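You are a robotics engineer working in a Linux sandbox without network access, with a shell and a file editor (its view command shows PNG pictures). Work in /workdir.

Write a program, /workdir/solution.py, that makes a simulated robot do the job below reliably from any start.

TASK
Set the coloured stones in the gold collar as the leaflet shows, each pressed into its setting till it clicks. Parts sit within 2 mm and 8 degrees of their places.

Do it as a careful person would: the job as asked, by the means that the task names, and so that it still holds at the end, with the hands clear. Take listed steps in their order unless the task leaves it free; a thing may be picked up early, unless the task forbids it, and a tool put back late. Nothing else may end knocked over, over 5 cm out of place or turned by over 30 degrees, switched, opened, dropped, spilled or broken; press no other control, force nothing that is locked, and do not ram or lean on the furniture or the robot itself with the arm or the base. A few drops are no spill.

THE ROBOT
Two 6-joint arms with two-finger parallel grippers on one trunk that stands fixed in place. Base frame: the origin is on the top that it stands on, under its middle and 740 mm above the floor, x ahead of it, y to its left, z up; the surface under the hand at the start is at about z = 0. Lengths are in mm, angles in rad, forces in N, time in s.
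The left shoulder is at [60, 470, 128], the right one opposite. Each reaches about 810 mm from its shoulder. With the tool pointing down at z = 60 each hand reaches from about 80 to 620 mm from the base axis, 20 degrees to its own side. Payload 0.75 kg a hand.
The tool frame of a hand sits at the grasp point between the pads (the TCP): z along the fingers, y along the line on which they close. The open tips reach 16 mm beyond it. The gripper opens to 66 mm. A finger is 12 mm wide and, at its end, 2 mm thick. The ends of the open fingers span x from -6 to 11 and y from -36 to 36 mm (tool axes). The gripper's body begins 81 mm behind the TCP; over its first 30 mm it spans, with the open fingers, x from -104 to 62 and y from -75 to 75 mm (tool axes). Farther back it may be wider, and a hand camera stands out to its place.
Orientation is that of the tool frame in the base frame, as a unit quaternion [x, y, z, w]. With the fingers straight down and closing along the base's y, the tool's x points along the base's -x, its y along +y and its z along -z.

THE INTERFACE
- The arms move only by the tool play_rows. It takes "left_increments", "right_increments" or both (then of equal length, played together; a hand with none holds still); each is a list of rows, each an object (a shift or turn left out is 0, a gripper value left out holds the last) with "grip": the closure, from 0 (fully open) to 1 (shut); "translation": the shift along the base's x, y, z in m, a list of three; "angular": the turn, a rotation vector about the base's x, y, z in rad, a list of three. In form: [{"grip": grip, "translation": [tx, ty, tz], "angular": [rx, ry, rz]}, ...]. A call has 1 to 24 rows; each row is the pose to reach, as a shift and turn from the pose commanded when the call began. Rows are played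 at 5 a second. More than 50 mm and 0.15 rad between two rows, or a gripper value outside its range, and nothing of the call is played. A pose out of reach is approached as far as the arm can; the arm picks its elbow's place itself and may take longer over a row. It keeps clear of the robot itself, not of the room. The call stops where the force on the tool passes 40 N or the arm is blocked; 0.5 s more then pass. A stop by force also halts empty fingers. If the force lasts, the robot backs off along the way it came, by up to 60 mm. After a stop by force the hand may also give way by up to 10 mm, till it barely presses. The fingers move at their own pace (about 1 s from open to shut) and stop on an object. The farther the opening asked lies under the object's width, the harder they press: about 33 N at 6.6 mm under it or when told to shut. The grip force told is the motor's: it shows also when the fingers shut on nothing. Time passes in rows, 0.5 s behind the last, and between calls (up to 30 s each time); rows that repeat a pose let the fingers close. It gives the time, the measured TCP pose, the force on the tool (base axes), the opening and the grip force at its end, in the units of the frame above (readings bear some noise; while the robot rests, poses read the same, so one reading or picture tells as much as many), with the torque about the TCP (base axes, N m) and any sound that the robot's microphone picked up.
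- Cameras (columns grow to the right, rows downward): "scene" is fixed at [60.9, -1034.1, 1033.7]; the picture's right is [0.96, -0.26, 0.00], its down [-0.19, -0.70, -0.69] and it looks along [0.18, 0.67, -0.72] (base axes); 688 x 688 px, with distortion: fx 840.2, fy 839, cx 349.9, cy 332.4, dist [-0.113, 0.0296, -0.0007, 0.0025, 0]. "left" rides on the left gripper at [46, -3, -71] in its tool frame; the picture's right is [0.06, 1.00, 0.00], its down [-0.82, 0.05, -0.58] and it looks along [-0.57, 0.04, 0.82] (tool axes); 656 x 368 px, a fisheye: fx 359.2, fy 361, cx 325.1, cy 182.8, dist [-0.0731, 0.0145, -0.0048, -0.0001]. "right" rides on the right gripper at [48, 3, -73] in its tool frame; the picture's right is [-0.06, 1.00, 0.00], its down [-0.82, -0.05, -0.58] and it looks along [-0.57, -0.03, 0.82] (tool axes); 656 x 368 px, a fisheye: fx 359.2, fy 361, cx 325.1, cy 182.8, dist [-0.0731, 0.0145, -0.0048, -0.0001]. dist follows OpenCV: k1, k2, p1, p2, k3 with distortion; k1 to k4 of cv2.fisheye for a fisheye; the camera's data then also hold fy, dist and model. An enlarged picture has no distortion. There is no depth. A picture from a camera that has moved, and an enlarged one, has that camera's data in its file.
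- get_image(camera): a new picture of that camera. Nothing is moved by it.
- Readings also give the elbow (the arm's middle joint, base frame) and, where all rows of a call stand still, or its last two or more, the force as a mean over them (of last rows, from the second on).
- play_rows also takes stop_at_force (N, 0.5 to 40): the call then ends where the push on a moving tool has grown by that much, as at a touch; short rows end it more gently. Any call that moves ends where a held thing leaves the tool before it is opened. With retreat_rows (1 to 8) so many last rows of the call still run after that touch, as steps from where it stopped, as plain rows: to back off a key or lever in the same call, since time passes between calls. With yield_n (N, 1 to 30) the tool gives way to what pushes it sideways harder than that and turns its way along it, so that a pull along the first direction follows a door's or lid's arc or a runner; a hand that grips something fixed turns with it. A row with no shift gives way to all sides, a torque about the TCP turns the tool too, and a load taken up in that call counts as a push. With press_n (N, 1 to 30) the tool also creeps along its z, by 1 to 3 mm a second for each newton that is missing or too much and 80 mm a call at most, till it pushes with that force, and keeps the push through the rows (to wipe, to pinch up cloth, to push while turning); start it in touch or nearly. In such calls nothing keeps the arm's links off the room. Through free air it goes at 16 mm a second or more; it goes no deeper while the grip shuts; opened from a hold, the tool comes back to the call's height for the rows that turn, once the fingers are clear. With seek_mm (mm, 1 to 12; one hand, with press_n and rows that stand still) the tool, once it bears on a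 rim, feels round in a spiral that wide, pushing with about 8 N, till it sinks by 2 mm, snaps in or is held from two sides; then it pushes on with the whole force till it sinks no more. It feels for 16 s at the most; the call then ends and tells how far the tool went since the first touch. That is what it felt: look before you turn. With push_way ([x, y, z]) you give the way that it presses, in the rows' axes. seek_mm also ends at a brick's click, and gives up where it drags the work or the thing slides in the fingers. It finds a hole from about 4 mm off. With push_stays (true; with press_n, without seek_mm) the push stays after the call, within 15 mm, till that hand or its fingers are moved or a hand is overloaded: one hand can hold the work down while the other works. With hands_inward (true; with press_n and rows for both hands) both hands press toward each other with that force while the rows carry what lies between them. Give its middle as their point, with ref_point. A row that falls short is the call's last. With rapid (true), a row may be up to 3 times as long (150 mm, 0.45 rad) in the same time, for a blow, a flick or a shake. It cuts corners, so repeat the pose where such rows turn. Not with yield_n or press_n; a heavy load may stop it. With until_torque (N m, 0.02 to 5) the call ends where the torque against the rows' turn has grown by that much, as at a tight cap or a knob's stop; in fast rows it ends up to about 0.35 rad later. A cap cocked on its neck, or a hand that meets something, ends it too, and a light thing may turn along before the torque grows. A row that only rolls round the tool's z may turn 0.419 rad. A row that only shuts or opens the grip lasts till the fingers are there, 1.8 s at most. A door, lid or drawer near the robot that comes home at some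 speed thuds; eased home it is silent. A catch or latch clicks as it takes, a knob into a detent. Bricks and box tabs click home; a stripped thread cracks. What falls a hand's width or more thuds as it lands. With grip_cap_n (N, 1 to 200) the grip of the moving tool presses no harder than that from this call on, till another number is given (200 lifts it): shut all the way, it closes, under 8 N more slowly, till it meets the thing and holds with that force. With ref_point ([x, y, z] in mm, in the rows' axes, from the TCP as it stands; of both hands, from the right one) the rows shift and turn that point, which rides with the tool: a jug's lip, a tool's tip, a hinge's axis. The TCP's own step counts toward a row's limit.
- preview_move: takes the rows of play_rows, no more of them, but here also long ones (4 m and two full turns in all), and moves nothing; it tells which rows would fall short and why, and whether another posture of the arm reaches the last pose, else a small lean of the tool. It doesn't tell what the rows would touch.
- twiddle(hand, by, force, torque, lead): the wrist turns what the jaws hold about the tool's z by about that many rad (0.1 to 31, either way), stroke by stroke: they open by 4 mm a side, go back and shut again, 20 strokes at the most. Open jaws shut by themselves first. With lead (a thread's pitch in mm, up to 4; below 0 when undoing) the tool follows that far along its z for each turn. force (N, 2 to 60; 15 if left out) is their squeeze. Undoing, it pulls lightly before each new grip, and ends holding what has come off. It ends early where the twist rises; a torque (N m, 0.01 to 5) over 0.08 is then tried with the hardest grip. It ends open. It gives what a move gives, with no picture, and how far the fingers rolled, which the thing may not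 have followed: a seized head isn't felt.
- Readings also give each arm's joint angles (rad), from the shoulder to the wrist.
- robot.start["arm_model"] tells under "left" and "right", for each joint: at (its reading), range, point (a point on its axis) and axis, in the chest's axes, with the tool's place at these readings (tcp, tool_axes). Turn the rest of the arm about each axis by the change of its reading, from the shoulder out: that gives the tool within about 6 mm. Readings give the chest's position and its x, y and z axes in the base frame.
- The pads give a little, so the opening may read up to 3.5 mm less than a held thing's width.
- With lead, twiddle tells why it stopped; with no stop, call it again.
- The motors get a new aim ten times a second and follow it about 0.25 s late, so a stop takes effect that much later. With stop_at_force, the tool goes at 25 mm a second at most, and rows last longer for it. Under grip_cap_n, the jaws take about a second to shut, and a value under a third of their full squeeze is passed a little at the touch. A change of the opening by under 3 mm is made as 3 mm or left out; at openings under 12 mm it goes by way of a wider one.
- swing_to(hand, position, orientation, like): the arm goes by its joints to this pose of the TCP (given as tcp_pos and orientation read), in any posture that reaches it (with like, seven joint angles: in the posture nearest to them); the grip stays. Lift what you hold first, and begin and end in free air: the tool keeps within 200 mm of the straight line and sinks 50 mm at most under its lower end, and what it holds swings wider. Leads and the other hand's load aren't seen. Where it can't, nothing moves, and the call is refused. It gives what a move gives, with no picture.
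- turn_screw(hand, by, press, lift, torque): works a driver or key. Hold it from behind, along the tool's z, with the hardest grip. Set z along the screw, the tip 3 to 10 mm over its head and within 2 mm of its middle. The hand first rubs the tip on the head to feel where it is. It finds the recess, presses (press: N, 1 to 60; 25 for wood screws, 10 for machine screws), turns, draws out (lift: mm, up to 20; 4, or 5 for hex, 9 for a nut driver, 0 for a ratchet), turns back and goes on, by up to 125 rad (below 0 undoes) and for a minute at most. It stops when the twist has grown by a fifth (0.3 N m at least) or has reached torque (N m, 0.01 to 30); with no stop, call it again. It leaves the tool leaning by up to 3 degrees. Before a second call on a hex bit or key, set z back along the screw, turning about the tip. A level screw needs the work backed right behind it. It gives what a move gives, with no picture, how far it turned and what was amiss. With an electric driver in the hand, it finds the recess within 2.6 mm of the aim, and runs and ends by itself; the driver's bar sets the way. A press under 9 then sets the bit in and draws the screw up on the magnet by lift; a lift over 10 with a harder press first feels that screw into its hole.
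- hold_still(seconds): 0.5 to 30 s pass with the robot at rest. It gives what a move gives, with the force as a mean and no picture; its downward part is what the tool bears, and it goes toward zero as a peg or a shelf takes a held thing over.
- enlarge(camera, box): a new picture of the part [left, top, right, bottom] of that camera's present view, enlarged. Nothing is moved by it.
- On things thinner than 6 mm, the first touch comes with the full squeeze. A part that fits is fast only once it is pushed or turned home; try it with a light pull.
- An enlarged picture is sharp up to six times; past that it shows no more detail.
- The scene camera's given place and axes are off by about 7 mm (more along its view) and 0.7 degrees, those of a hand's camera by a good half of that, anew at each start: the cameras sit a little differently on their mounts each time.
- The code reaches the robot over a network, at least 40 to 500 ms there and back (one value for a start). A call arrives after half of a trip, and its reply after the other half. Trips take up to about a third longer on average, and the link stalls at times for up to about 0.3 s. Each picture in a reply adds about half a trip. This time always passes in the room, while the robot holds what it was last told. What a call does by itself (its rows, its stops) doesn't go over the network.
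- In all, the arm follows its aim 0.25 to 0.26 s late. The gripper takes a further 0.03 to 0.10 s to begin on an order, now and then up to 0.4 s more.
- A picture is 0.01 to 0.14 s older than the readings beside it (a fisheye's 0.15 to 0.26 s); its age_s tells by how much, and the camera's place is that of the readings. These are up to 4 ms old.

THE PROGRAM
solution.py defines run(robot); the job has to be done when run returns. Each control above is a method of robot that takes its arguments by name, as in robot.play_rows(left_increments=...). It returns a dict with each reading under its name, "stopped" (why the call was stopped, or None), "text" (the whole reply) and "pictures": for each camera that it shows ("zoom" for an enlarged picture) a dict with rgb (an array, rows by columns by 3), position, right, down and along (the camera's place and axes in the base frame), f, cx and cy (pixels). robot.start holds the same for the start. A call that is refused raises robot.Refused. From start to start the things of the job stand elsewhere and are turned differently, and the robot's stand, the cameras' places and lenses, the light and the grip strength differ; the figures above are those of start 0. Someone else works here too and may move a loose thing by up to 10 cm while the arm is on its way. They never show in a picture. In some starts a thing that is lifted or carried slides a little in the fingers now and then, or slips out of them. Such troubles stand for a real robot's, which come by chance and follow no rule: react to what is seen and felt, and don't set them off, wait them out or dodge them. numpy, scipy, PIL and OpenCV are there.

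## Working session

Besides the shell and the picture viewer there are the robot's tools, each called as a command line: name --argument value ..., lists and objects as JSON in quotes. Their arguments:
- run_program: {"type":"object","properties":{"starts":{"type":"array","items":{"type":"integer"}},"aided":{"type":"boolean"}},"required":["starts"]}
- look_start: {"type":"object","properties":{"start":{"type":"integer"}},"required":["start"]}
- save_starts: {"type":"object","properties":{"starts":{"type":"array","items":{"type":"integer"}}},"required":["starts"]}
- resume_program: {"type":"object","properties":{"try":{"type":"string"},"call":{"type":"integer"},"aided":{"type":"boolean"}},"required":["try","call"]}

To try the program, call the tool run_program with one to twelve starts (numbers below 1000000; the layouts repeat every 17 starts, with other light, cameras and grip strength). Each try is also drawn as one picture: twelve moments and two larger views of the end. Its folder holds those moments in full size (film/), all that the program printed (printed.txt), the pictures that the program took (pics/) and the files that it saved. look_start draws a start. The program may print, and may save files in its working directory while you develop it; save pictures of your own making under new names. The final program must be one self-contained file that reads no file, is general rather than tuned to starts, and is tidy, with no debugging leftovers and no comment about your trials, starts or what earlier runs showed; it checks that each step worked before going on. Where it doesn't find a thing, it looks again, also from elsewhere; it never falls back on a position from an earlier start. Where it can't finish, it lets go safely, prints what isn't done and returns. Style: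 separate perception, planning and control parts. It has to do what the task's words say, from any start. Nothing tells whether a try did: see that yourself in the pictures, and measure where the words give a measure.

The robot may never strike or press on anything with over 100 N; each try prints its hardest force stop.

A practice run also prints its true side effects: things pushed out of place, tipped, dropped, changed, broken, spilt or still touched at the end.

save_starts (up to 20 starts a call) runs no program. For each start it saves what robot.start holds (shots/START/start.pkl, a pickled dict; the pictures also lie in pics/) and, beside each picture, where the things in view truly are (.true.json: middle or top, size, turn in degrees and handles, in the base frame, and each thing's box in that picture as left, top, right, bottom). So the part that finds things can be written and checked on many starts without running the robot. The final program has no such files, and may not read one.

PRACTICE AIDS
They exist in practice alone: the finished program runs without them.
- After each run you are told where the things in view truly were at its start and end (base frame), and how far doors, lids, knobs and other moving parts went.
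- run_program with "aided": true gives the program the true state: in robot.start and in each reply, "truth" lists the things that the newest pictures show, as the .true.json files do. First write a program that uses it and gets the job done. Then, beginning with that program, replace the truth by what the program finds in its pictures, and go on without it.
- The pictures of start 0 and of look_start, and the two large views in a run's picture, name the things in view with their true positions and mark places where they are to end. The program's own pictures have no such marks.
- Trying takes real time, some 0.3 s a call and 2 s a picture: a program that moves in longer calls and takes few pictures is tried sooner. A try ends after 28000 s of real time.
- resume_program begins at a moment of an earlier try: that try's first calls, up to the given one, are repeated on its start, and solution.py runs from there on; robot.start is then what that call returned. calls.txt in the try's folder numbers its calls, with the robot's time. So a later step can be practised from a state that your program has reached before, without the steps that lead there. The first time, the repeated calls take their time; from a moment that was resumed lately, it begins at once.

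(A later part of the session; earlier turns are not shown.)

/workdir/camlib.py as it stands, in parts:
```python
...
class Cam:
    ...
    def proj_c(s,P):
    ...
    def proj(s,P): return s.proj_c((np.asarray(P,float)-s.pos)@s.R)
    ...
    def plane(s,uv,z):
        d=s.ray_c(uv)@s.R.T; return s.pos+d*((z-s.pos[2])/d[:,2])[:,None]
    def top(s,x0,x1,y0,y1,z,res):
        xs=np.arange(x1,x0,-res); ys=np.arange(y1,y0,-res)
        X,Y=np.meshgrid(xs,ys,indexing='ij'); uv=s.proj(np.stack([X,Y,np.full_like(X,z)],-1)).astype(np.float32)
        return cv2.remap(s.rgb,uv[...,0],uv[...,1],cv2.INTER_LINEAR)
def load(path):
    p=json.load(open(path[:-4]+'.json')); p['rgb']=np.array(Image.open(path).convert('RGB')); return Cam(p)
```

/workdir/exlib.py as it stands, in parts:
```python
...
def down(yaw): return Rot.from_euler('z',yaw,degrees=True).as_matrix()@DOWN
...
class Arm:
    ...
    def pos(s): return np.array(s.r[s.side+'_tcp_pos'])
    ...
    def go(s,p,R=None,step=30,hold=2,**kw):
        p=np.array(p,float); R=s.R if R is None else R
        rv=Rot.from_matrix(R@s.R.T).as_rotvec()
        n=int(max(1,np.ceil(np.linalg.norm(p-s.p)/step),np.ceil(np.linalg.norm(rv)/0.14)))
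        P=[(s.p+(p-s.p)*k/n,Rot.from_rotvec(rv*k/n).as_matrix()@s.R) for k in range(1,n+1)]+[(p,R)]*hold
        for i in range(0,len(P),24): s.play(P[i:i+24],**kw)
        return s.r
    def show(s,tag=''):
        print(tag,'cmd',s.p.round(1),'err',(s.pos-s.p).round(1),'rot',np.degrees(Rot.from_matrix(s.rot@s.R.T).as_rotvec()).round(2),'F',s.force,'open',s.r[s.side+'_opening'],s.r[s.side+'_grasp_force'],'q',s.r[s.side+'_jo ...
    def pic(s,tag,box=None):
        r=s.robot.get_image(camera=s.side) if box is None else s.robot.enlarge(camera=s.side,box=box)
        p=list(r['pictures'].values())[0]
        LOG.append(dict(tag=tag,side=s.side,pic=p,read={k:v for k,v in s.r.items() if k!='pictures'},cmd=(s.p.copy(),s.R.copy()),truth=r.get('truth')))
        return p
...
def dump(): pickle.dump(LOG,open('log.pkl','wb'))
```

View /workdir/tmp/a.png

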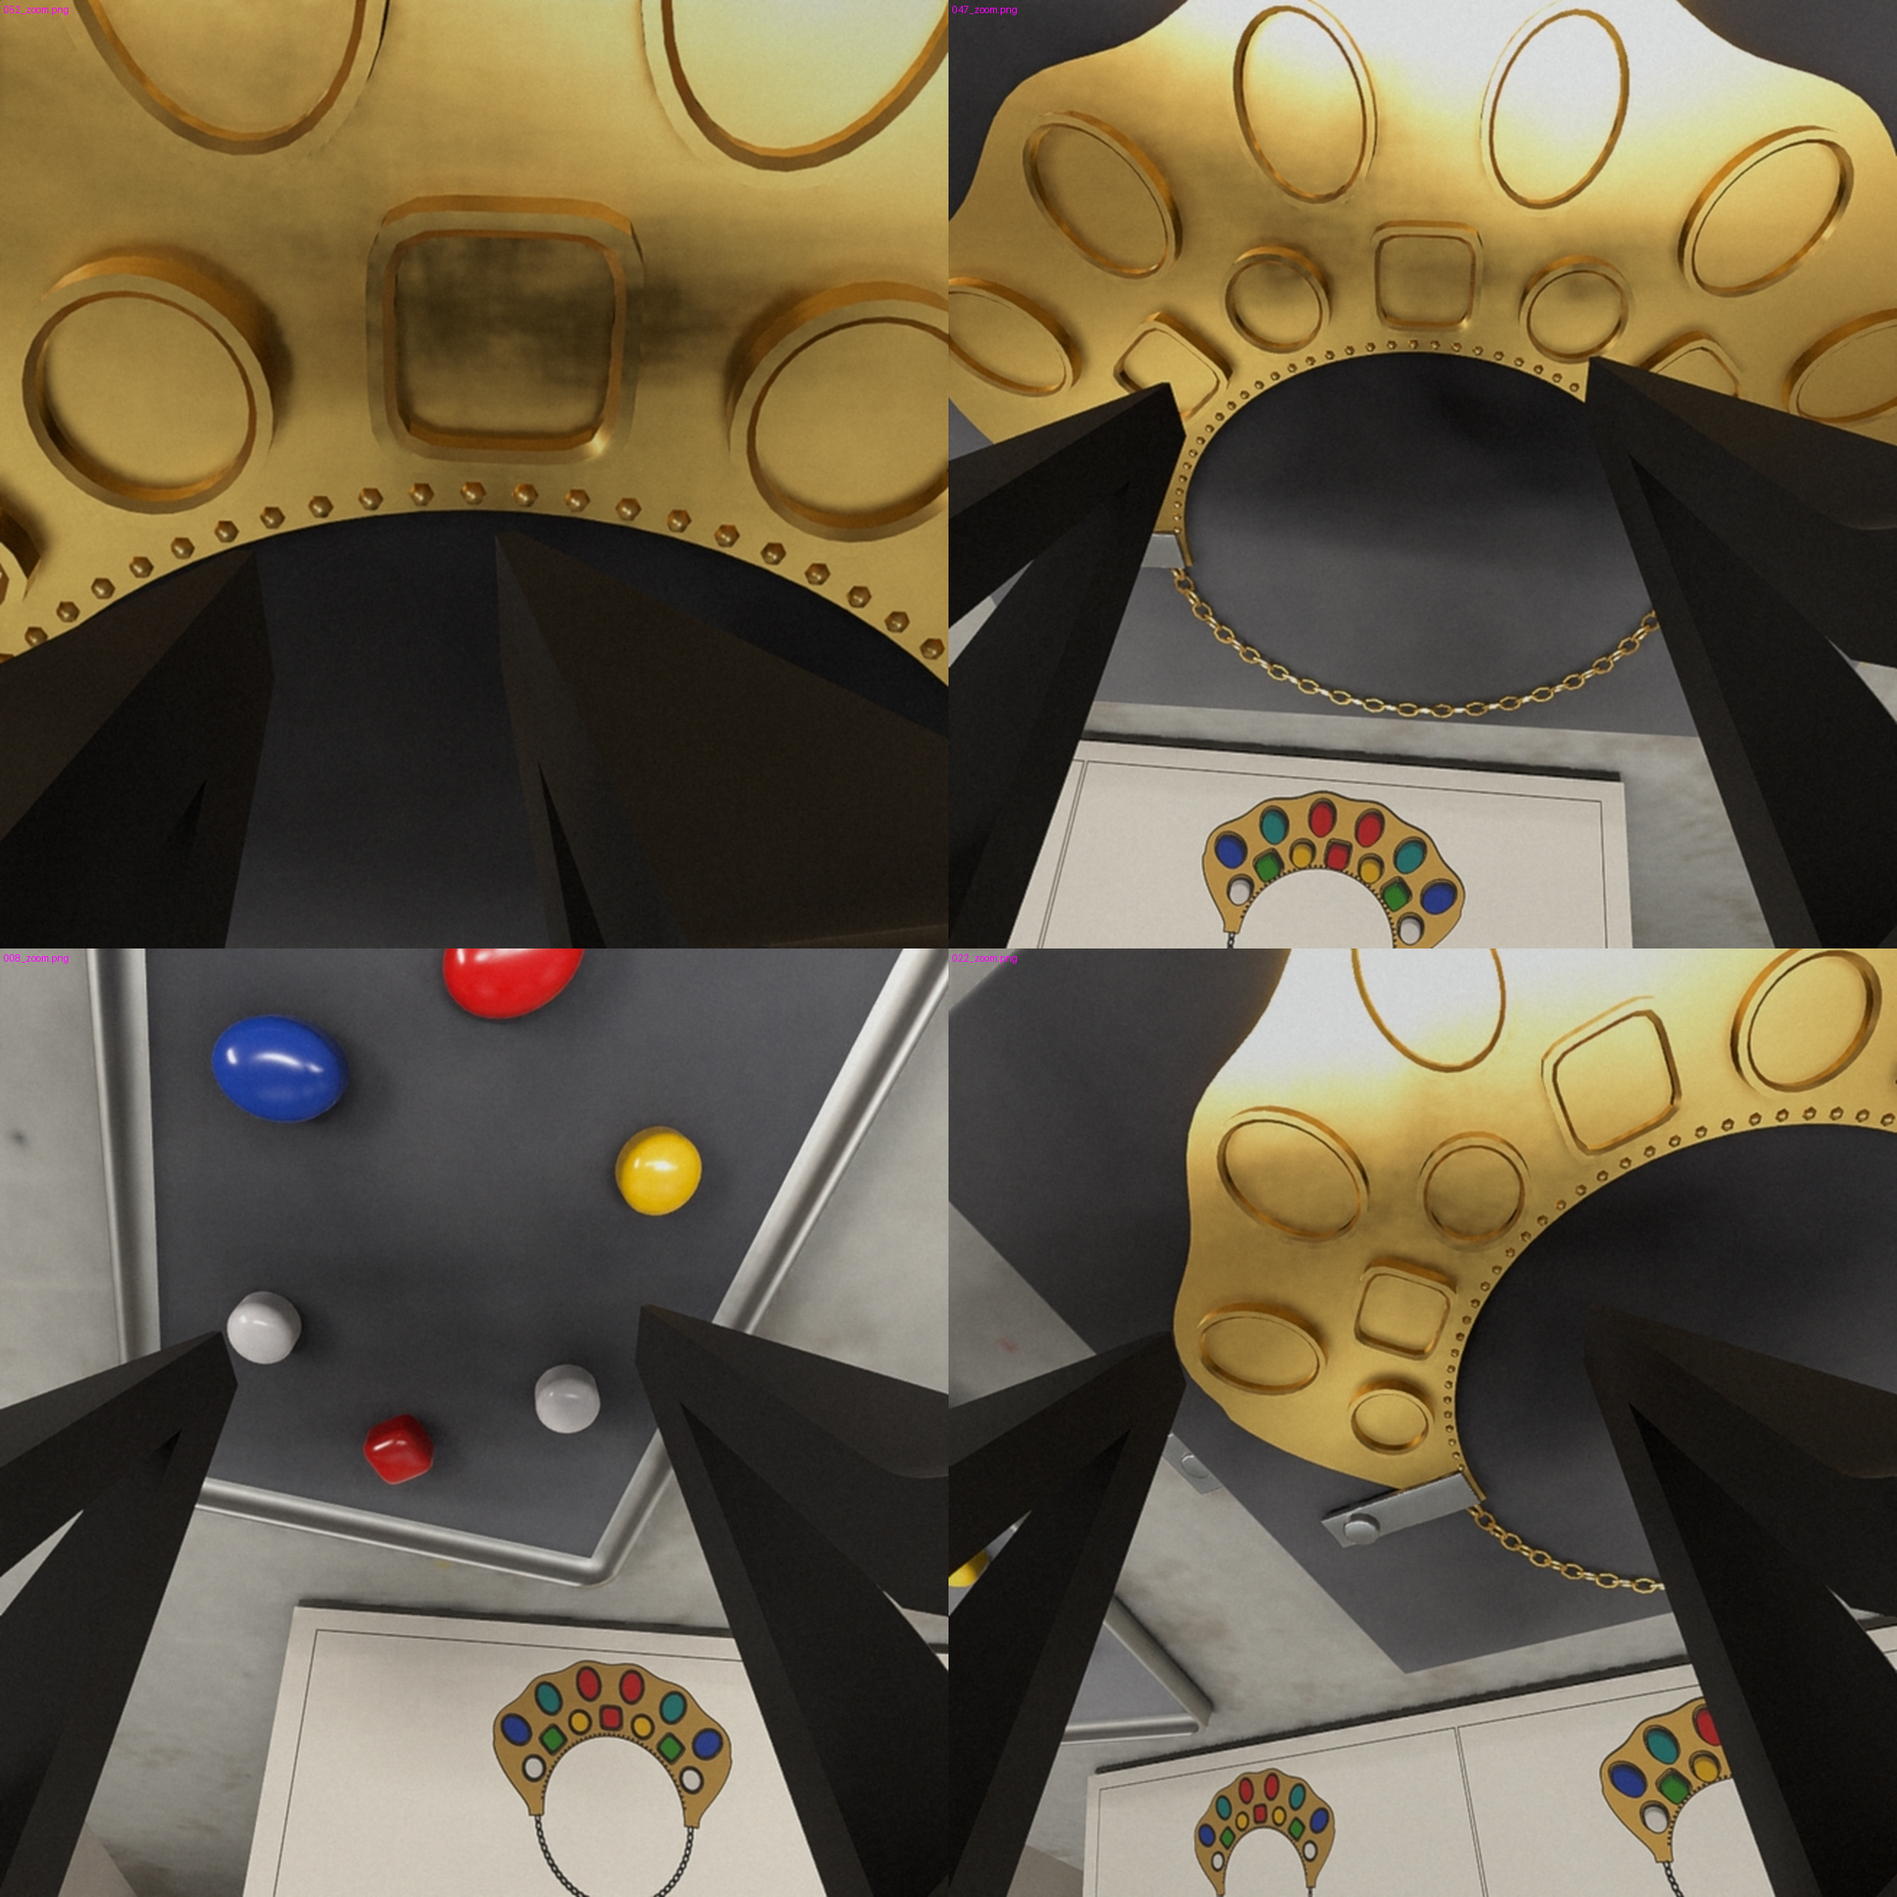

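```bash
cd /workdir; cat > tmp/t1.py <<'EOF'
import sys; sys.path.insert(0,'/workdir')
from camlib import *
L=pickle.load(open('runs/004_start2/log.pkl','rb'))
out=[]
for i in (5,7,9,15,17,23):
    c=Cam(L[i]['pic']); t=c.top(160,380,-200,60,22,0.5).copy()
    for x in range(200,380,50): cv2.line(t,(0,(380-x)*2),(520,(380-x)*2),(0,255,0),1)
    for y in range(-150,60,50): cv2.line(t,((60-y)*2,0),((60-y)*2,440),(0,255,0),1)
    out.append(t); print(c.K[0,0],c.K[:2,2],c.pos)
Image.fromarray(np.vstack([np.hstack(out[:3]),np.hstack(out[3:])])).save('tmp/a.png')
EOF
python3 tmp/t1.py; python3 -c "import matplotlib; print(matplotlib.__version__)"
```

```text
442.3 [321.4 325.2] [200.4 -67.  272.7]
442.3 [321.4 325.2] [200.7 -66.7 204.4]
442.3 [321.4 325.2] [200.5 -67.2 155.9]
442.3 [321.4 325.2] [ 234.5 -115.3  170.5]
442.3 [321.4 325.2] [284.7 -80.9 171.2]
442.3 [321.4 325.2] [232.  -22.4 174.6]Traceback (most recent call last):
  File "<string>", line 1, in <module>
    import matplotlib; print(matplotlib.__version__)
    ^^^^^^^^^^^^^^^^^
ModuleNotFoundError: No module named 'matplotlib'
```

View /workdir/tmp/a.png

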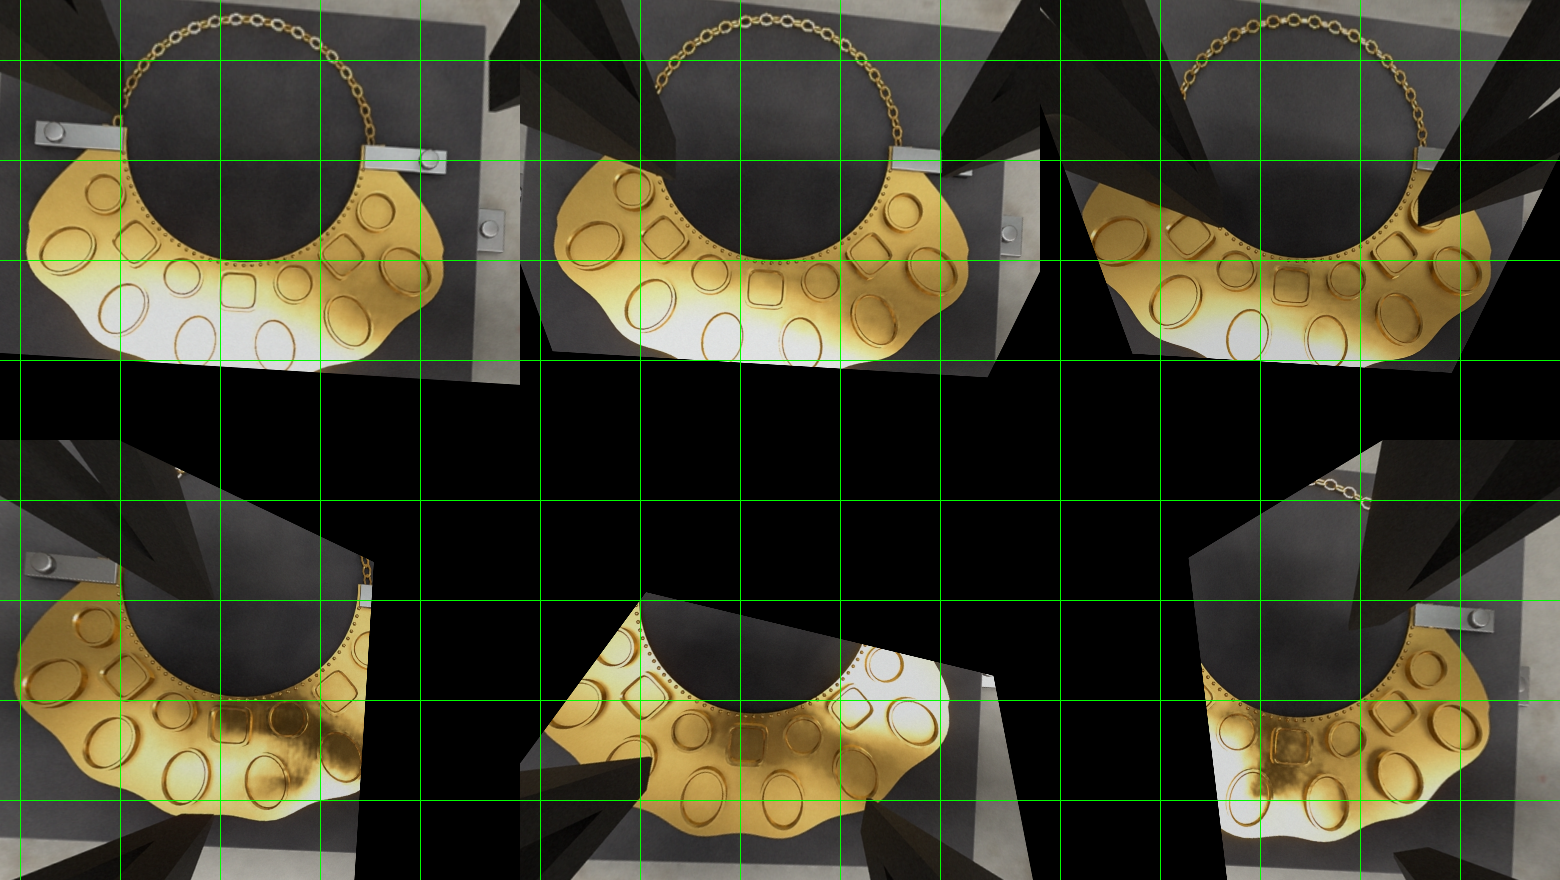

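```bash
cd /workdir; cat > tmp/ba.py <<'EOF'
import sys; sys.path.insert(0,'/workdir')
from camlib import *
from scipy.spatial.transform import Rotation as Rot
from scipy.optimize import least_squares
from scipy.interpolate import CubicSpline
from scipy.ndimage import map_coordinates, gaussian_filter1d
np.set_printoptions(suppress=True,linewidth=200,precision=2)
L=pickle.load(open('runs/004_start2/log.pkl','rb'))
idx=[5,7,9,11,13,15,17,19,21,23,25,28]
cams=[Cam(L[i]['pic']) for i in idx]
def feat(rgb):
    f=rgb.astype(np.float32); return 2*f[...,0]-f[...,2]
F=[feat(c.rgb) for c in cams]
def contour(f):
    m=(cv2.GaussianBlur(f,(0,0),1)>135).astype(np.uint8)
    m=cv2.morphologyEx(m,cv2.MORPH_OPEN,np.ones((7,7),np.uint8))
    return m
# initial outline from one view
c=cams[8]; t=c.top(160,380,-200,60,22,0.25); 
g=t.astype(int); m=((g[...,0]-g[...,2]>45)|(g.min(2)>215)).astype(np.uint8); m=cv2.morphologyEx(m,cv2.MORPH_OPEN,np.ones((15,15),np.uint8))
n,lab,st,_=cv2.connectedComponentsWithStats(m); m=(lab==1+np.argmax(st[1:,4])).astype(np.uint8)
ct=max(cv2.findContours(m,cv2.RETR_EXTERNAL,cv2.CHAIN_APPROX_NONE)[0],key=len)[:,0]
P=np.c_[380-ct[:,1]*.25,60-ct[:,0]*.25]
s=least_squares(lambda x:(np.linalg.norm(P-x[:2],axis=1)-x[2]),[310,-63,60],loss='cauchy',f_scale=1).x; print(s)
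d=P-s[:2]; r=np.linalg.norm(d,axis=1); th=np.degrees(np.arctan2(d[:,1],-d[:,0]))
print([(a,round(float(r[abs(th-a)<.5].max()),1)) for a in range(-84,85,3) if (abs(th-a)<.5).any()])
EOF
python3 tmp/ba.py
```

```text
[491.62 -82.56 235.01]
[(-18, 268.8), (-15, 276.2), (-12, 283.4), (-9, 292.7), (-6, 294.3), (-3, 295.9), (0, 289.9), (3, 287.1), (6, 282.7), (9, 278.4), (12, 281.0), (15, 289.9), (18, 291.7), (21, 282.0), (24, 275.9), (27, 270.1)]
```

```bash
cd /workdir; sed -i 's|^s=least_squares.*|Q=P[abs(np.linalg.norm(P-[309,-63],axis=1)-60)<6]; s=least_squares(lambda x:(np.linalg.norm(Q-x[:2],axis=1)-x[2]),[310,-63,60],loss="cauchy",f_scale=.5).x; print(s)|' tmp/ba.py; python3 tmp/ba.py
```

```text
[307.28 -70.83  56.64]
[(-78, 75.9), (-75, 76.8), (-72, 75.8), (-69, 75.4), (-66, 100.4), (-63, 106.1), (-60, 109.8), (-57, 113.5), (-54, 116.7), (-51, 117.8), (-48, 117.6), (-45, 116.5), (-42, 115.2), (-39, 114.8), (-36, 115.9), (-33, 117.6), (-30, 118.8), (-27, 118.6), (-24, 117.6), (-21, 116.1), (-18, 115.4), (-15, 115.2), (-12, 112.2), (-9, 110.0), (-6, 106.0), (-3, 105.7), (0, 104.0), (3, 100.2), (6, 98.8), (9, 98.3), (12, 97.1), (15, 95.5), (18, 95.3), (21, 97.0), (24, 98.6), (27, 101.1), (30, 105.3), (33, 111.8), (36, 119.1), (39, 120.9), (42, 120.5), (45, 119.2), (48, 118.1), (51, 118.2), (54, 119.6), (57, 121.5), (60, 122.9), (63, 123.2), (66, 122.1), (69, 119.1), (72, 115.5), (75, 112.4)]
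```

```bash
cd /workdir; cat > tmp/ba.py <<'EOF'
import sys; sys.path.insert(0,'/workdir')
from camlib import *
from scipy.spatial.transform import Rotation as Rot
from scipy.optimize import least_squares
from scipy.interpolate import CubicSpline
from scipy.ndimage import map_coordinates, gaussian_filter1d
np.set_printoptions(suppress=True,linewidth=200,precision=2)
L=pickle.load(open('runs/004_start2/log.pkl','rb'))
idx=[5,7,9,11,13,15,17,19,21,23,25,28]
cams=[Cam(L[i]['pic']) for i in idx]
def feat(rgb):
    f=rgb.astype(np.float32); return cv2.GaussianBlur(2*f[...,0]-f[...,2],(0,0),0.7)
F=[feat(c.rgb) for c in cams]
KN=np.arange(0,83,3.)
r_init=np.where(KN<58,121.5-2.7*np.cos(KN/22.5*2*np.pi),np.interp(KN,[57,62,68,74,80,84],[124,121,111,98,80,68]))
def outline(kn,th,r0=60):
    sp=CubicSpline(KN,kn,bc_type=((1,0),'natural')); a=np.radians(th)
    r=sp(abs(th)); dr=sp(abs(th),1)*np.sign(th)*180/np.pi
    e=np.c_[-np.cos(a),np.sin(a)]; de=np.c_[np.sin(a),np.cos(a)]
    P=r[:,None]*e; T=dr[:,None]*e+r[:,None]*de; T/=np.linalg.norm(T,axis=1)[:,None]
    N=np.c_[-T[:,1],T[:,0]]; N*=np.sign((N*e).sum(1))[:,None]
    ai=np.radians(THI); ei=np.c_[-np.cos(ai),np.sin(ai)]
    return np.vstack([P,r0*ei]),np.vstack([N,-ei])
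TH=np.arange(-80,80.1,0.5); THI=np.arange(-80,80.1,1.)
def project(c,x,P,N,t):
    R=Rot.from_rotvec(x[3:]).as_matrix(); pos=x[:3]
    facing=((pos[:2]-P)*N).sum(1)>0
    P3=np.c_[P,np.where(facing,-t,0)]; T3=P3+np.c_[-N[:,1],N[:,0],0*N[:,0]]*.1; N3=P3+np.c_[N,0*N[:,0]]*.1
    u=c.proj_c((P3-pos)@R); d=c.proj_c((T3-pos)@R)-u; n=np.c_[-d[:,1],d[:,0]]; n/=np.linalg.norm(n,axis=1)[:,None]
    n*=np.sign(((c.proj_c((N3-pos)@R)-u)*n).sum(1))[:,None]
    return u,n,facing
def search(c,f,u,n,w):
    s=np.arange(-w,w+.1,.5); pts=u[:,None]+n[:,None]*s[None,:,None]
    pr=map_coordinates(f,[pts[...,1],pts[...,0]],order=1,mode='nearest')
    g=-np.gradient(pr,axis=1)
    out=map_coordinates(f,[pts[...,1]+4*n[:,1:],pts[...,0]+4*n[:,:1]],order=1,mode='nearest')
    g=g*((out<125)&(out>33))
    k=np.clip(g.argmax(1),1,len(s)-2); i=np.arange(len(u))
    a,b,cc=g[i,k-1],g[i,k],g[i,k+1]; off=s[k]+.25*(a-cc)/np.minimum(a-2*b+cc,-1e-6)
    ok=(b>7)&(abs(off)<w-1)&(u.min(1)>6)&(u.max(1)<649)
    return u+n*off[:,None],ok
X=[]
ctr={0:(309,-62,-3.5),1:(309,-63,-3.5),2:(311,-69,-4),5:(311,-62,-2),6:(303,-61,0),9:(301,-71,-4)}
for i,c in enumerate(cams):
    best=None
    for cx in range(298,316,4):
      for cy in range(-76,-56,4):
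        for yaw in (-5,-2,1):
            Rw=Rot.from_euler('z',yaw,degrees=True).as_matrix()
            x=np.r_[Rw.T@(c.pos-[cx,cy,22]),Rot.from_matrix(Rw.T@c.R).as_rotvec()]
            P,N=outline(r_init,TH); u,n,_=project(c,x,P[::4],N[::4],1.5); e,ok=search(c,F[i],u,n,8)
            if best is None or ok.sum()>best[0]: best=(ok.sum(),x)
    X.append(best[1])
X=np.array(X); kn=r_init.copy(); t=1.5
for it,w in enumerate([18,12,8,6,4,3,3]):
    obs=[]
    P,N=outline(kn,TH)
    for c,f,x in zip(cams,F,X):
        u,n,fa=project(c,x,P,N,t); e,ok=search(c,f,u,n,w); obs.append((e,n,ok))
    free=it>=2
    def res(v):
        P,N=outline(v[:len(KN)] if free else kn,TH); r=[]
        for k,(c,(e,n,ok)) in enumerate(zip(cams,obs)):
            u,_,_=project(c,v[len(KN)+2+6*k:][:6],P[ok],N[ok],v[len(KN)]); r.append(((u-e[ok])*n[ok]).sum(1)+v[len(KN)+1])
        return np.concatenate(r+[(v[:len(KN)]-r_init)*.01,[(v[len(KN)]-1.5)*(1 if it>2 else 100),v[len(KN)+1]*(1 if it>2 else 100)]])
    s=least_squares(res,np.r_[kn,t,0,X.ravel()],loss='cauchy',f_scale=max(.3,w/8),x_scale='jac',max_nfev=15)
    kn=s.x[:len(KN)];t=s.x[len(KN)];X=s.x[len(KN)+2:].reshape(-1,6)
    print(it,np.median(abs(s.fun)),t,s.x[len(KN)+1],[int(o[2].sum()) for o in obs])
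print(kn)
pickle.dump((kn,t,X,idx),open('tmp/ba.pkl','wb'))
for c,x in zip(cams,X):
    R=Rot.from_rotvec(x[3:]).as_matrix()
    print('origin',c.pos-x[:3],'rot true-read',np.degrees(Rot.from_matrix(R@c.R.T).as_rotvec()),'h',x[2].round(1))
EOF
time python3 tmp/ba.py
```

```text
0 1.0307226505893503 1.5045965943265283 0.6241027839288247 [378, 377, 211, 193, 232, 354, 302, 366, 345, 305, 139, 418]
1 0.7912229028931315 1.4982522979412345 1.4911270681136277 [377, 379, 250, 189, 237, 357, 325, 368, 351, 313, 137, 415]
2 0.23240346004982104 1.812751718635546 1.0870207504187372 [375, 376, 241, 187, 238, 354, 320, 360, 343, 317, 136, 404]
3 0.20145371863697714 1.9347720359934 0.9757851413214611 [377, 376, 235, 194, 239, 351, 342, 363, 342, 316, 173, 393]
4 0.9329230372564307 1.937329027014406 0.00326207546222221 [377, 376, 232, 189, 240, 351, 325, 361, 338, 311, 183, 380]
5 0.21359533686787618 2.777505966085396 0.41847610808843866 [346, 372, 232, 180, 239, 335, 314, 350, 335, 295, 176, 368]
6 0.1543150443291803 1.7667302530686007 1.2155893362983003 [377, 373, 225, 183, 237, 333, 308, 347, 338, 300, 182, 369]
[119.09 119.78 121.34 122.75 123.06 122.06 120.4  119.29 119.39 120.68 122.29 123.15 122.59 121.03 119.58 119.21 120.16 121.75 122.84 122.53 120.46 116.13 112.84 107.2  100.6   93.58  86.69  80.25]
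origin [295.46 -70.95  18.1 ] rot true-read [-3.08  3.03  2.95] h 254.6
origin [305.72 -70.28  18.87] rot true-read [-3.04  1.45  3.55] h 185.5
origin [308.68 -70.06  18.71] rot true-read [-2.98  1.25  3.93] h 137.2
origin [307.51 -73.52  20.95] rot true-read [-3.43  1.53  4.18] h 120.3
origin [309.63 -67.47  17.38] rot true-read [-3.07  1.15  3.65] h 133.8
origin [305.65 -62.77  16.06] rot true-read [-3.24  0.63  4.08] h 154.4
origin [301.7  -65.13  17.32] rot true-read [-3.16 -0.53  3.8 ] h 153.9
origin [305.58 -62.63  15.59] rot true-read [-3.31  0.69  4.1 ] h 157.1
origin [307.95 -70.08  18.64] rot true-read [-2.94  1.29  3.8 ] h 154.0
origin [303.77 -74.15  23.24] rot true-read [-3.16  0.24  3.81] h 151.4
origin [311.15 -69.11  18.65] rot true-read [-2.61  0.57  4.06] h 117.1
origin [310.84 -69.92  18.18] rot true-read [-2.97  0.68  4.13] h 115.0
real	0m28.233s
user	0m34.956s
sys	0m0.232s
```

```bash
cd /workdir; python3 - <<'EOF'
s=open('tmp/ba.py').read()
a=s.index("X=[]"); 
s=s[:a]+'''
kn,t,X,_=pickle.load(open('tmp/ba.pkl','rb')); bias=1.0
KN0=KN; 
for it,w in enumerate([5,4,3,3,3,3]):
    obs=[]
    P,N=outline(kn,TH)
    for c,f,x in zip(cams,F,X):
        u,n,fa=project(c,x,P,N,t); e,ok=search(c,f,u,n,w); obs.append((e,n,ok))
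    G=len(KN)+2
    def res(g,k,x,PN=None):
        P,N=PN or outline(g[:-2],TH); e,n,ok=obs[k]
        u,_,_=project(cams[k],x,P[ok],N[ok],g[-2]); return ((u-e[ok])*n[ok]).sum(1)+g[-1]
    g=np.r_[kn,t,bias]
    for _ in range(6):
        H=np.eye(G+6*len(X))*1e-6;b=np.zeros(len(H)); PNs=[outline((g+1e-4*d)[:-2],TH) for d in np.eye(G)]; PN=outline(g[:-2],TH); allr=[]
        for k,x in enumerate(X):
            r=res(g,k,x,PN); J=np.zeros((len(r),len(H))); allr.append(r)
            for j in range(G): J[:,j]=(res(g+1e-4*np.eye(G)[j],k,x,PNs[j])-r)/1e-4
            for j in range(6): J[:,G+6*k+j]=(res(g,k,x+1e-6*np.eye(6)[j],PN)-r)/1e-6
            J[abs(J).max(1)>1e4]=0
            W=1/(1+(r/.3)**2); H+=J.T@(J*W[:,None]); b+=J.T@(W*r)
        d=-np.linalg.solve(H,b); g+=d[:G]; X+=d[G:].reshape(-1,6)
    kn,t,bias=g[:-2],g[-2],g[-1]
    print(it,np.array([np.median(abs(r)) for r in allr]),t,bias)
print(kn)
pickle.dump((kn,t,X,idx),open('tmp/ba2.pkl','wb'))
for c,x in zip(cams,X):
    R=Rot.from_rotvec(x[3:]).as_matrix()
    print('origin',c.pos-x[:3],'rot true-read',np.degrees(Rot.from_matrix(R@c.R.T).as_rotvec()),'h',x[2].round(1))
# rectified mean at bezel-top height
outs=[]
for z in (0,3.5):
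    acc=[]
    for c,x in zip(cams,X):
        c.pos=x[:3];c.R=Rot.from_rotvec(x[3:]).as_matrix()
        im=c.top(-130,10,-10,120,z,0.15).astype(np.float32); m=im[...,0]>70
        l=np.log(im[...,1]+5); l=l-cv2.GaussianBlur(l,(0,0),12); l[~m]=np.nan; acc.append(l)
        im=c.top(-130,10,-120+.15,10+.15,z,0.15).astype(np.float32)[:,::-1][:,:l.shape[1]]; m=im[...,0]>70
        l=np.log(im[...,1]+5); l=l-cv2.GaussianBlur(l,(0,0),12); l[~m]=np.nan; acc.append(l)
    outs.append(np.clip(np.nan_to_num(np.nanmedian(acc,0))*400+128,0,255).astype(np.uint8))
Image.fromarray(np.hstack(outs)).save('tmp/a.png')
'''
open('tmp/ba2.py','w').write(s)
EOF
time python3 tmp/ba2.py 2>&1 | grep -v Warn
```

```text
  outs.append(np.clip(np.nan_to_num(np.nanmedian(acc,0))*400+128,0,255).astype(np.uint8))
0 [0.09 0.1  0.14 0.13 0.18 0.1  0.1  0.14 0.11 0.11 0.21 0.11] 0.4436333713139467 0.6539028266977476
1 [0.09 0.08 0.14 0.12 0.16 0.09 0.12 0.1  0.09 0.11 0.2  0.1 ] 0.16331039866988722 0.4923348739899162
2 [0.07 0.08 0.13 0.07 0.12 0.06 0.08 0.08 0.09 0.09 0.18 0.08] 0.0749101345908179 0.49271803086657956
3 [0.07 0.08 0.13 0.09 0.12 0.06 0.08 0.07 0.08 0.08 0.21 0.08] 0.06250071383230317 0.487502775066116
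4 [0.07 0.08 0.12 0.08 0.13 0.06 0.08 0.07 0.08 0.08 0.21 0.08] 0.05796958868557171 0.48472529645355006
5 [0.07 0.08 0.12 0.09 0.13 0.06 0.08 0.07 0.08 0.09 0.2  0.08] 0.05902274458489677 0.4842756665919731
[119.96 120.6  122.16 123.53 123.79 122.73 121.12 120.05 120.26 121.6  123.16 123.86 123.21 121.65 120.29 120.05 121.09 122.69 123.77 123.52 121.62 117.56 114.51 109.46 103.27  96.7   90.14  83.94]
origin [313.5  -70.8   19.62] rot true-read [-3.14 -0.88  2.84] h 253.1
origin [314.08 -70.27  19.57] rot true-read [-3.1  -0.92  3.48] h 184.8
origin [314.23 -70.02  19.49] rot true-read [-3.03 -0.74  3.88] h 136.4
origin [312.71 -72.24  20.98] rot true-read [-2.94 -0.6   4.12] h 120.2
origin [315.2  -67.52  18.21] rot true-read [-3.16 -0.95  3.71] h 133.0
origin [311.39 -63.27  15.68] rot true-read [-3.4  -1.11  3.84] h 154.8
origin [305.34 -65.36  15.87] rot true-read [-3.24 -1.63  3.79] h 155.3
origin [311.64 -63.05  15.38] rot true-read [-3.42 -1.11  3.85] h 157.3
origin [314.31 -70.06  19.79] rot true-read [-3.   -0.81  3.75] h 152.8
origin [308.7  -73.18  21.54] rot true-read [-2.76 -1.4   3.8 ] h 153.1
origin [314.96 -69.11  19.09] rot true-read [-2.63 -0.92  4.01] h 116.7
origin [314.93 -69.87  19.53] rot true-read [-3.   -1.01  4.07] h 113.7
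real	0m15.286s
user	0m16.667s
sys	0m2.279s
```

View /workdir/tmp/a.png

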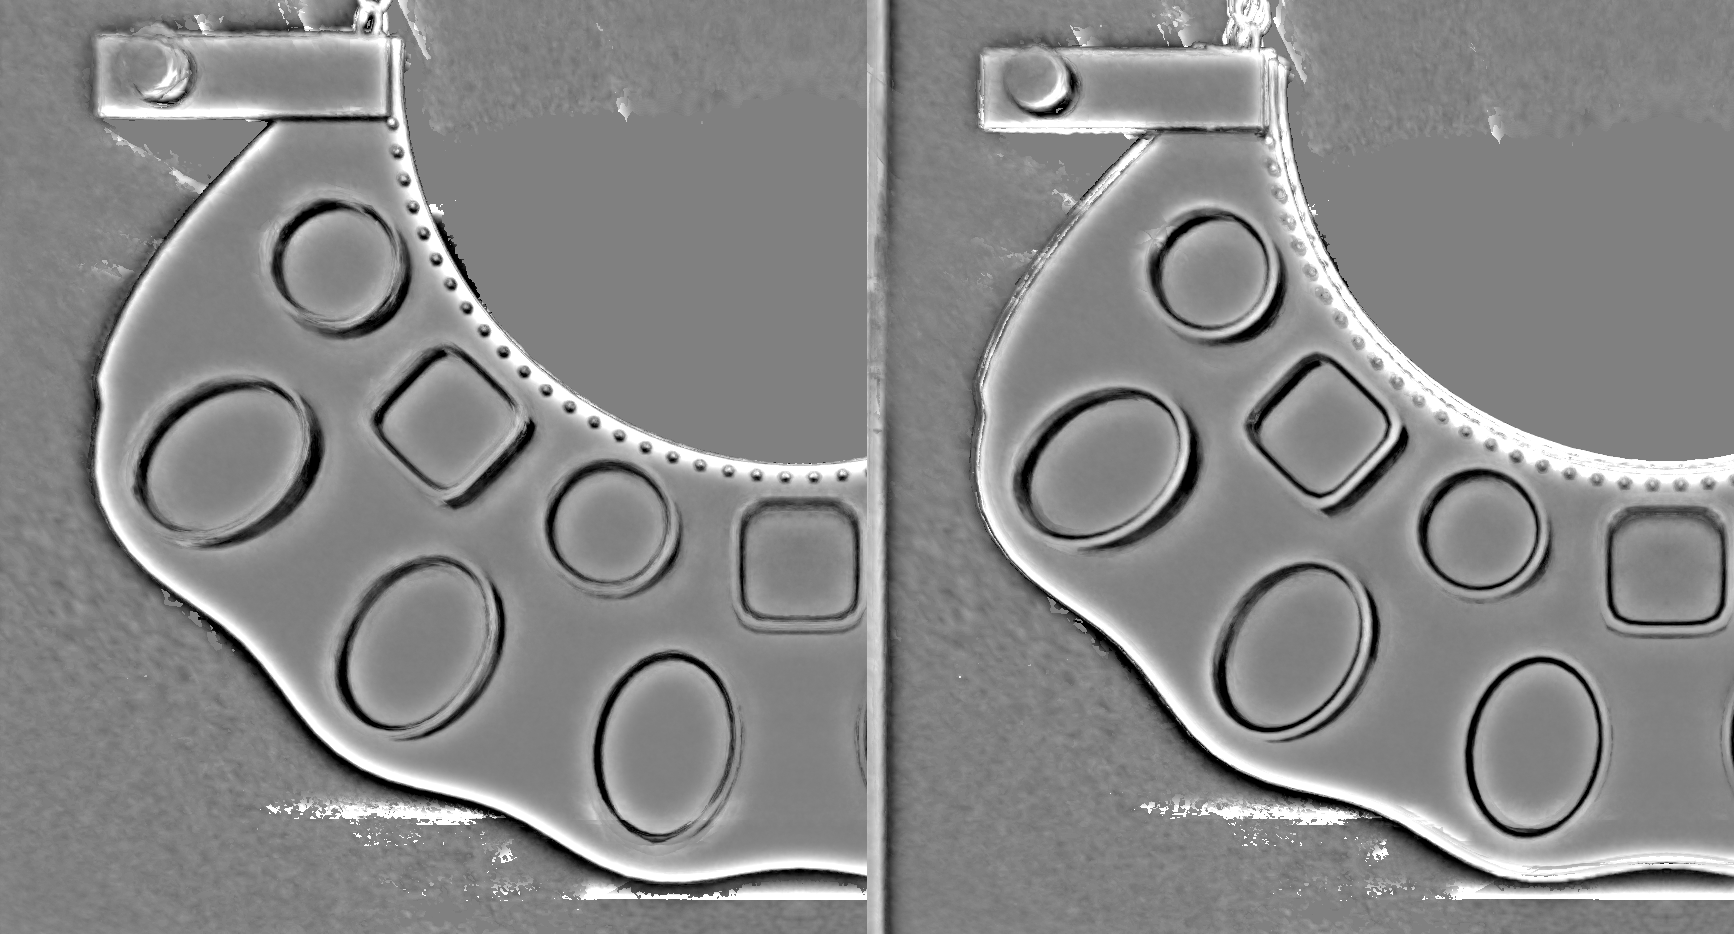

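```bash
cd /workdir; cat > tmp/bz.py <<'EOF'
import sys; sys.path.insert(0,'/workdir')
from camlib import *
from scipy.spatial.transform import Rotation as Rot
from scipy.optimize import least_squares
from scipy.ndimage import map_coordinates
np.set_printoptions(suppress=True,linewidth=200,precision=2)
L=pickle.load(open('runs/004_start2/log.pkl','rb'))
kn,t,X,idx=pickle.load(open('tmp/ba2.pkl','rb'))
cams=[Cam(L[i]['pic']) for i in idx]
for c,x in zip(cams,X): c.pos=x[:3];c.R=Rot.from_rotvec(x[3:]).as_matrix()
F=[cv2.GaussianBlur(np.log(c.rgb[...,1]+10.),(0,0),.5) for c in cams]
ph=np.radians(np.arange(0,360,6)+3.)
def ring(v):
    R,th,z,a,b,n=v; th=np.radians(th); r=(abs(np.cos(ph)/a)**n+abs(np.sin(ph)/b)**n)**(-1/n)
    e=np.array([-np.cos(th),np.sin(th)]);f=np.array([np.sin(th),np.cos(th)])
    P=(R+r*np.cos(ph))[:,None]*e+(r*np.sin(ph))[:,None]*f
    return np.c_[P,0*ph+z]
def fit(v0,sign,near):
    v=np.array(v0,float)
    for w in (.7,.5,.4):
        obs=[]
        for c,f in zip(cams,F):
            P=ring(v); T=np.roll(P,1,0)-np.roll(P,-1,0); N=np.c_[-T[:,1],T[:,0],0*ph]; N/=np.linalg.norm(N,axis=1)[:,None]; N*=np.sign(((P-P.mean(0))*N).sum(1))[:,None]
            s=np.linspace(-w,w,15); uv=c.proj(P[:,None]+N[:,None]*s[None,:,None])
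            pr=map_coordinates(f,[uv[...,1],uv[...,0]],order=1); g=sign*np.gradient(pr,axis=1)/(s[1]-s[0]); k=g.argmax(1); i=np.arange(len(P))
            ok=(k>0)&(k<14)&(g.max(1)>.25)&(pr.min(1)>3.9)
            if near: ok&=((c.pos-P)*N).sum(1)>0
            obs.append((uv[i,k],N,ok))
        def res(v):
            P=ring(v); return np.concatenate([((c.plane(e,v[2])-P)*N).sum(1)[ok] for c,(e,N,ok) in zip(cams,obs)])
        s=least_squares(res,v,loss='cauchy',f_scale=.08); v=s.x
    return v,np.median(abs(s.fun)).round(3),len(s.fun)
for th in (-66,-44,-22,0,22,44,66): print(th,*fit([75,th,3.8,9.2,9.2,2 if th%44 else 5],1,False),*fit([75,th,3.2,8.4,8.4,2 if th%44 else 5],-1,True))
for th in (-55,-33,-11,11,33,55): print(th,*fit([103.7,th,3.8,13.6,10.2,2],1,False),*fit([103.7,th,3.2,12.9,9.4,2],-1,True))
EOF
time python3 tmp/bz.py
```

```text
-66 [ 74.99 -66.03   3.78   9.1    9.08   2.04] 0.061 363 [ 74.95 -66.04   3.55   8.39   8.49   2.03] 0.06 169
-44 [ 74.96 -44.01   3.93   8.93   8.99   4.47] 0.055 640 [ 74.97 -44.07   3.44   8.29   8.3    4.42] 0.056 242
-22 [ 74.96 -21.98   4.11   9.1    9.12   2.  ] 0.057 527 [ 74.94 -21.98   3.49   8.43   8.39   2.  ] 0.055 235
0 [74.92 -0.01  4.05  8.94  8.94  4.56] 0.058 507 [74.98 -0.03  3.16  8.16  8.25  4.61] 0.059 182
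22 [74.92 22.01  3.98  9.11  9.11  2.  ] 0.057 617 [74.93 22.01  3.51  8.44  8.44  2.01] 0.058 306
44 [74.94 44.02  3.87  8.96  9.01  4.35] 0.059 414 [74.91 44.09  3.53  8.24  8.32  4.68] 0.056 237
66 [74.96 66.03  3.67  9.14  9.05  2.  ] 0.074 215 [74.94 66.04  3.5   8.43  8.35  2.02] 0.06 138
-55 [103.89 -54.96   4.1   13.56  10.14   2.01] 0.066 394 [103.89 -54.99   3.67  12.87   9.46   2.01] 0.07 174
-33 [103.91 -33.01   4.09  13.58  10.11   2.01] 0.063 484 [103.94 -32.99   3.83  12.94   9.49   1.99] 0.059 191
-11 [103.9  -11.02   3.95  13.59  10.1    1.99] 0.06 597 [103.95 -11.04   3.58  12.92   9.52   2.01] 0.054 238
11 [103.92  11.01   3.93  13.59  10.09   2.  ] 0.059 609 [103.93  11.     3.47  12.9    9.44   2.  ] 0.052 229
33 [103.92  33.03   3.96  13.6   10.13   1.99] 0.059 463 [103.89  33.03   3.78  12.92   9.48   2.02] 0.059 228
55 [103.94  55.05   3.8   13.59  10.18   2.01] 0.076 317 [103.98  55.05   3.46  12.9    9.4    2.  ] 0.059 180
real	0m4.069s
user	0m4.074s
sys	0m0.144s
```

```bash
cd /workdir; cat > ex2.py <<'EOF'
def run(robot):
    T=[t for t in robot.start['truth'] if t['name'].endswith('stone')]
    for side,p in (('right',[200,-150,120]),('left',[200,130,150])):
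        a=Arm(robot,side)
        a.go([p[0]+50,p[1]+(-100 if side=='right' else 100),200],down(0))
        a.go([p[0]-60,p[1]+(-50 if side=='right' else 100),100],down(0))
        for g in (0,0.4,0.75,1,0):
            a.go(a.p,grip=g,hold=6); a.show(str(g))
            a.pic('fing',[178,0,478,300])
        if side=='right':
            for t in T:
                if t['centre'][1]<0 and t['name'] in ('red square stone','red oval stone','yellow round stone'):
                    for dx,dz,yaw in ((0,50,0),(-50,50,0),(-50,50,50)):
                        c=np.array(t['centre'])+Rot.from_euler('z',yaw,degrees=True).apply([dx,0,dz])
                        a.go(c,down(yaw))
                        p=a.pic('stone:'+t['name'],[128,0,528,368])
                        f=robot.start['pictures'][side]
                        q=(np.array(t['centre'])-p['position'])@np.array([p['right'],p['down'],p['along']]).T
                        r=np.hypot(q[0],q[1]); th=np.arctan2(r,q[2]); u=f['cx']+f['f']*th*q[0]/r; v=f['cy']+f['f']*th*q[1]/r
                        v=min(max(v,70),298)
                        a.pic('close:'+t['name'],[int(u-70),int(v-70),int(u+70),int(v+70)])
            a.go([300,-400,200],down(0))
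    dump()
EOF
cat exlib.py ex2.py > solution.py
```

```text
(no output)
```

run_program --starts '[2]' --aided true

```text
start 2: the program ran to its end; ended at 74 s after 52 calls; force stops 0; side effects: none; picture: runs/005_start2/film.png
truly, at the start (base frame, mm): white round stone middle [338.0, -325.0, 10.0], turned -94.0 degrees; green square stone middle [259.0, 216.0, 10.0], turned 121.0 degrees; yellow round stone middle [309.0, 246.0, 10.0], turned 58.0 degrees; red square stone middle [357.0, -369.0, 10.0], turned -60.0 degrees; yellow round stone middle [282.0, -312.0, 10.0], turned -24.0 degrees; green square stone middle [299.0, 149.0, 10.0], turned 116.0 degrees; white round stone middle [321.0, -401.0, 10.0], turned 59.0 degrees; blue oval stone middle [348.0, 178.0, 10.0], turned 93.0 degrees; teal oval stone middle [353.0, 226.0, 10.0], turned 11.0 degrees; red oval stone middle [304.0, 197.0, 10.0], turned 29.0 degrees; red oval stone middle [246.0, -344.0, 10.0], turned 19.0 degrees; teal oval stone middle [255.0, 168.0, 10.0], turned -48.0 degrees; blue oval stone middle [265.0, -388.0, 10.0], turned -3.0 degrees; white ladybird earring middle [409.0, 447.0, 5.0], turned -48.0 degrees; red ladybird earring middle [344.0, 446.0, 5.0], turned -132.0 degrees; green ladybird earring middle [412.0, 373.0, 5.0], turned -109.0 degrees
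truly, at the end (base frame, mm): white round stone middle [338.0, -325.0, 10.0], turned -94.0 degrees; green square stone middle [259.0, 216.0, 10.0], turned 121.0 degrees; yellow round stone middle [309.0, 246.0, 10.0], turned 58.0 degrees; red square stone middle [357.0, -369.0, 10.0], turned -60.0 degrees; yellow round stone middle [321.0, -376.0, 10.0], turned -23.0 degrees; green square stone middle [299.0, 149.0, 10.0], turned 116.0 degrees; white round stone middle [321.0, -401.0, 10.0], turned 59.0 degrees; blue oval stone middle [348.0, 178.0, 10.0], turned 93.0 degrees; teal oval stone middle [353.0, 226.0, 10.0], turned 11.0 degrees; red oval stone middle [304.0, 197.0, 10.0], turned 29.0 degrees; red oval stone middle [246.0, -344.0, 10.0], turned 19.0 degrees; teal oval stone middle [255.0, 168.0, 10.0], turned -48.0 degrees; blue oval stone middle [265.0, -388.0, 10.0], turned -3.0 degrees; red ladybird earring middle [207.0, 379.0, 5.0], turned -94.0 degrees; stone tray middle [304.0, 197.0, 6.0], turned -59.0 degrees; red ladybird earring middle [274.0, 376.0, 5.0], turned -67.0 degrees
0 cmd [ 140. -200.  100.] err [ 0.  -1.2  4.3] rot [-0.11 -0.46 -0.23] F [0.1 0.1 3.3] open 65.9 0.1 q [1.288, -0.164, 0.0, 2.182, -0.009, 1.124, 1.293] None {'left_mean force': [1.53, 0.33, 0.26], 'right_mean force': [0.93, 0.13, 4.04]}
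0.4 cmd [ 140. -200.  100.] err [-0.5 -1.   3.3] rot [-0.11 -0.69 -0.34] F [1.6 1.3 3.8] open 40.0 0.1 q [1.292, -0.162, 0.0, 2.185, -0.012, 1.119, 1.3] None {'left_mean force': [1.16, 0.62, 0.35], 'right_mean force': [1.24, 1.24, 3.96]}
0.75 cmd [ 140. -200.  100.] err [-0.7 -1.4  2.9] rot [-0.23 -0.57 -0.34] F [-0.5 -1.5  0.8] open 15.9 0.0 q [1.292, -0.162, 0.0, 2.185, -0.012, 1.119, 1.3] None {'left_mean force': [0.86, 0.35, 0.2], 'right_mean force': [-0.11, -0.9, 1.18]}
1 cmd [ 140. -200.  100.] err [-0.6 -1.5  2.3] rot [-0.34 -0.57 -0.34] F [-0.3 -4.2 -0.4] open 0.0 25.3 q [1.292, -0.161, 0.0, 2.185, -0.012, 1.119, 1.3] None {'left_mean force': [0.84, 0.35, 0.23], 'right_mean force': [-0.84, -3.78, 0.14]}
0 cmd [ 140. -200.  100.] err [-0.2 -1.7  2.1] rot [-0.34 -0.8  -0.11] F [ 0.6 -0.4  1.3] open 65.9 0.1 q [1.293, -0.161, 0.0, 2.185, -0.016, 1.121, 1.3] None {'left_mean force': [0.87, -0.14, 0.03], 'right_mean force': [0.34, -0.79, 1.11]}
0 cmd [140. 230. 100.] err [0.8 1.4 0.1] rot [ 1.38 -0.34 -0.11] F [ 2.8 -7.9  0.3] open 65.9 0.1 q [1.253, -0.236, 0.0, 2.269, -0.014, 1.129, 1.257] None {'left_mean force': [3.4, -7.64, 0.62], 'right_mean force': [-3.49, -1.2, -1.72]}
0.4 cmd [140. 230. 100.] err [0.6 1.8 0. ] rot [ 1.38 -0.34 -0.11] F [ 2.6 -5.7  0.3] open 40.0 0.1 q [1.255, -0.237, 0.0, 2.271, -0.014, 1.129, 1.257] None {'left_mean force': [3.15, -7.64, 0.16], 'right_mean force': [-2.9, -1.09, -1.0]}
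0.75 cmd [140. 230. 100.] err [0.5 2.  0. ] rot [ 1.26 -0.34 -0.23] F [ 3.  -5.1 -1.3] open 15.9 0.1 q [1.255, -0.239, 0.0, 2.272, -0.014, 1.127, 1.257] None {'left_mean force': [2.28, -5.65, -0.34], 'right_mean force': [-2.52, -1.06, -0.85]}
1 cmd [140. 230. 100.] err [0.4 2.1 0. ] rot [ 1.26 -0.46 -0.23] F [ 2.6 -5.7  0.1] open 0.0 25.3 q [1.255, -0.239, 0.0, 2.272, -0.014, 1.127, 1.257] None {'left_mean force': [2.07, -5.71, -0.42], 'right_mean force': [-2.11, -0.79, -0.4]}
0 cmd [140. 230. 100.] err [0.3 2.3 0. ] rot [ 1.26 -0.46 -0.23] F [ 3.  -5.3 -1.4] open 65.9 0.0 q [1.255, -0.241, 0.0, 2.274, -0.014, 1.127, 1.258] None {'left_mean force': [2.52, -5.59, -0.31], 'right_mean force': [-1.83, -0.27, 0.27]}
```

```bash
cd /workdir; python3 - <<'EOF'
from camlib import *
L=pickle.load(open('runs/005_start2/log.pkl','rb'))
ims=[l['pic']['rgb'] for l in L if l['tag']=='fing'][:8]+[l['pic']['rgb'] for l in L if l['tag'].startswith('close')][3:]
print([l['tag'] for l in L])
ims=[cv2.resize(i,(400,400),interpolation=cv2.INTER_AREA) for i in ims]; ims+=[ims[0]*0]*(15-len(ims))
Image.fromarray(np.vstack([np.hstack(ims[i*5:i*5+5]) for i in range(3)])).save('tmp/a.png')
EOF
```

```text
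['fing', 'fing', 'fing', 'fing', 'fing', 'stone:red square stone', 'close:red square stone', 'stone:red square stone', 'close:red square stone', 'stone:red square stone', 'close:red square stone', 'stone:yellow round stone', 'close:yellow round stone', 'stone:yellow round stone', 'close:yellow round stone', 'stone:yellow round stone', 'close:yellow round stone', 'stone:red oval stone', 'close:red oval stone', 'stone:red oval stone', 'close:red oval stone', 'stone:red oval stone', 'close:red oval stone', 'fing', 'fing', 'fing', 'fing', 'fing']
```

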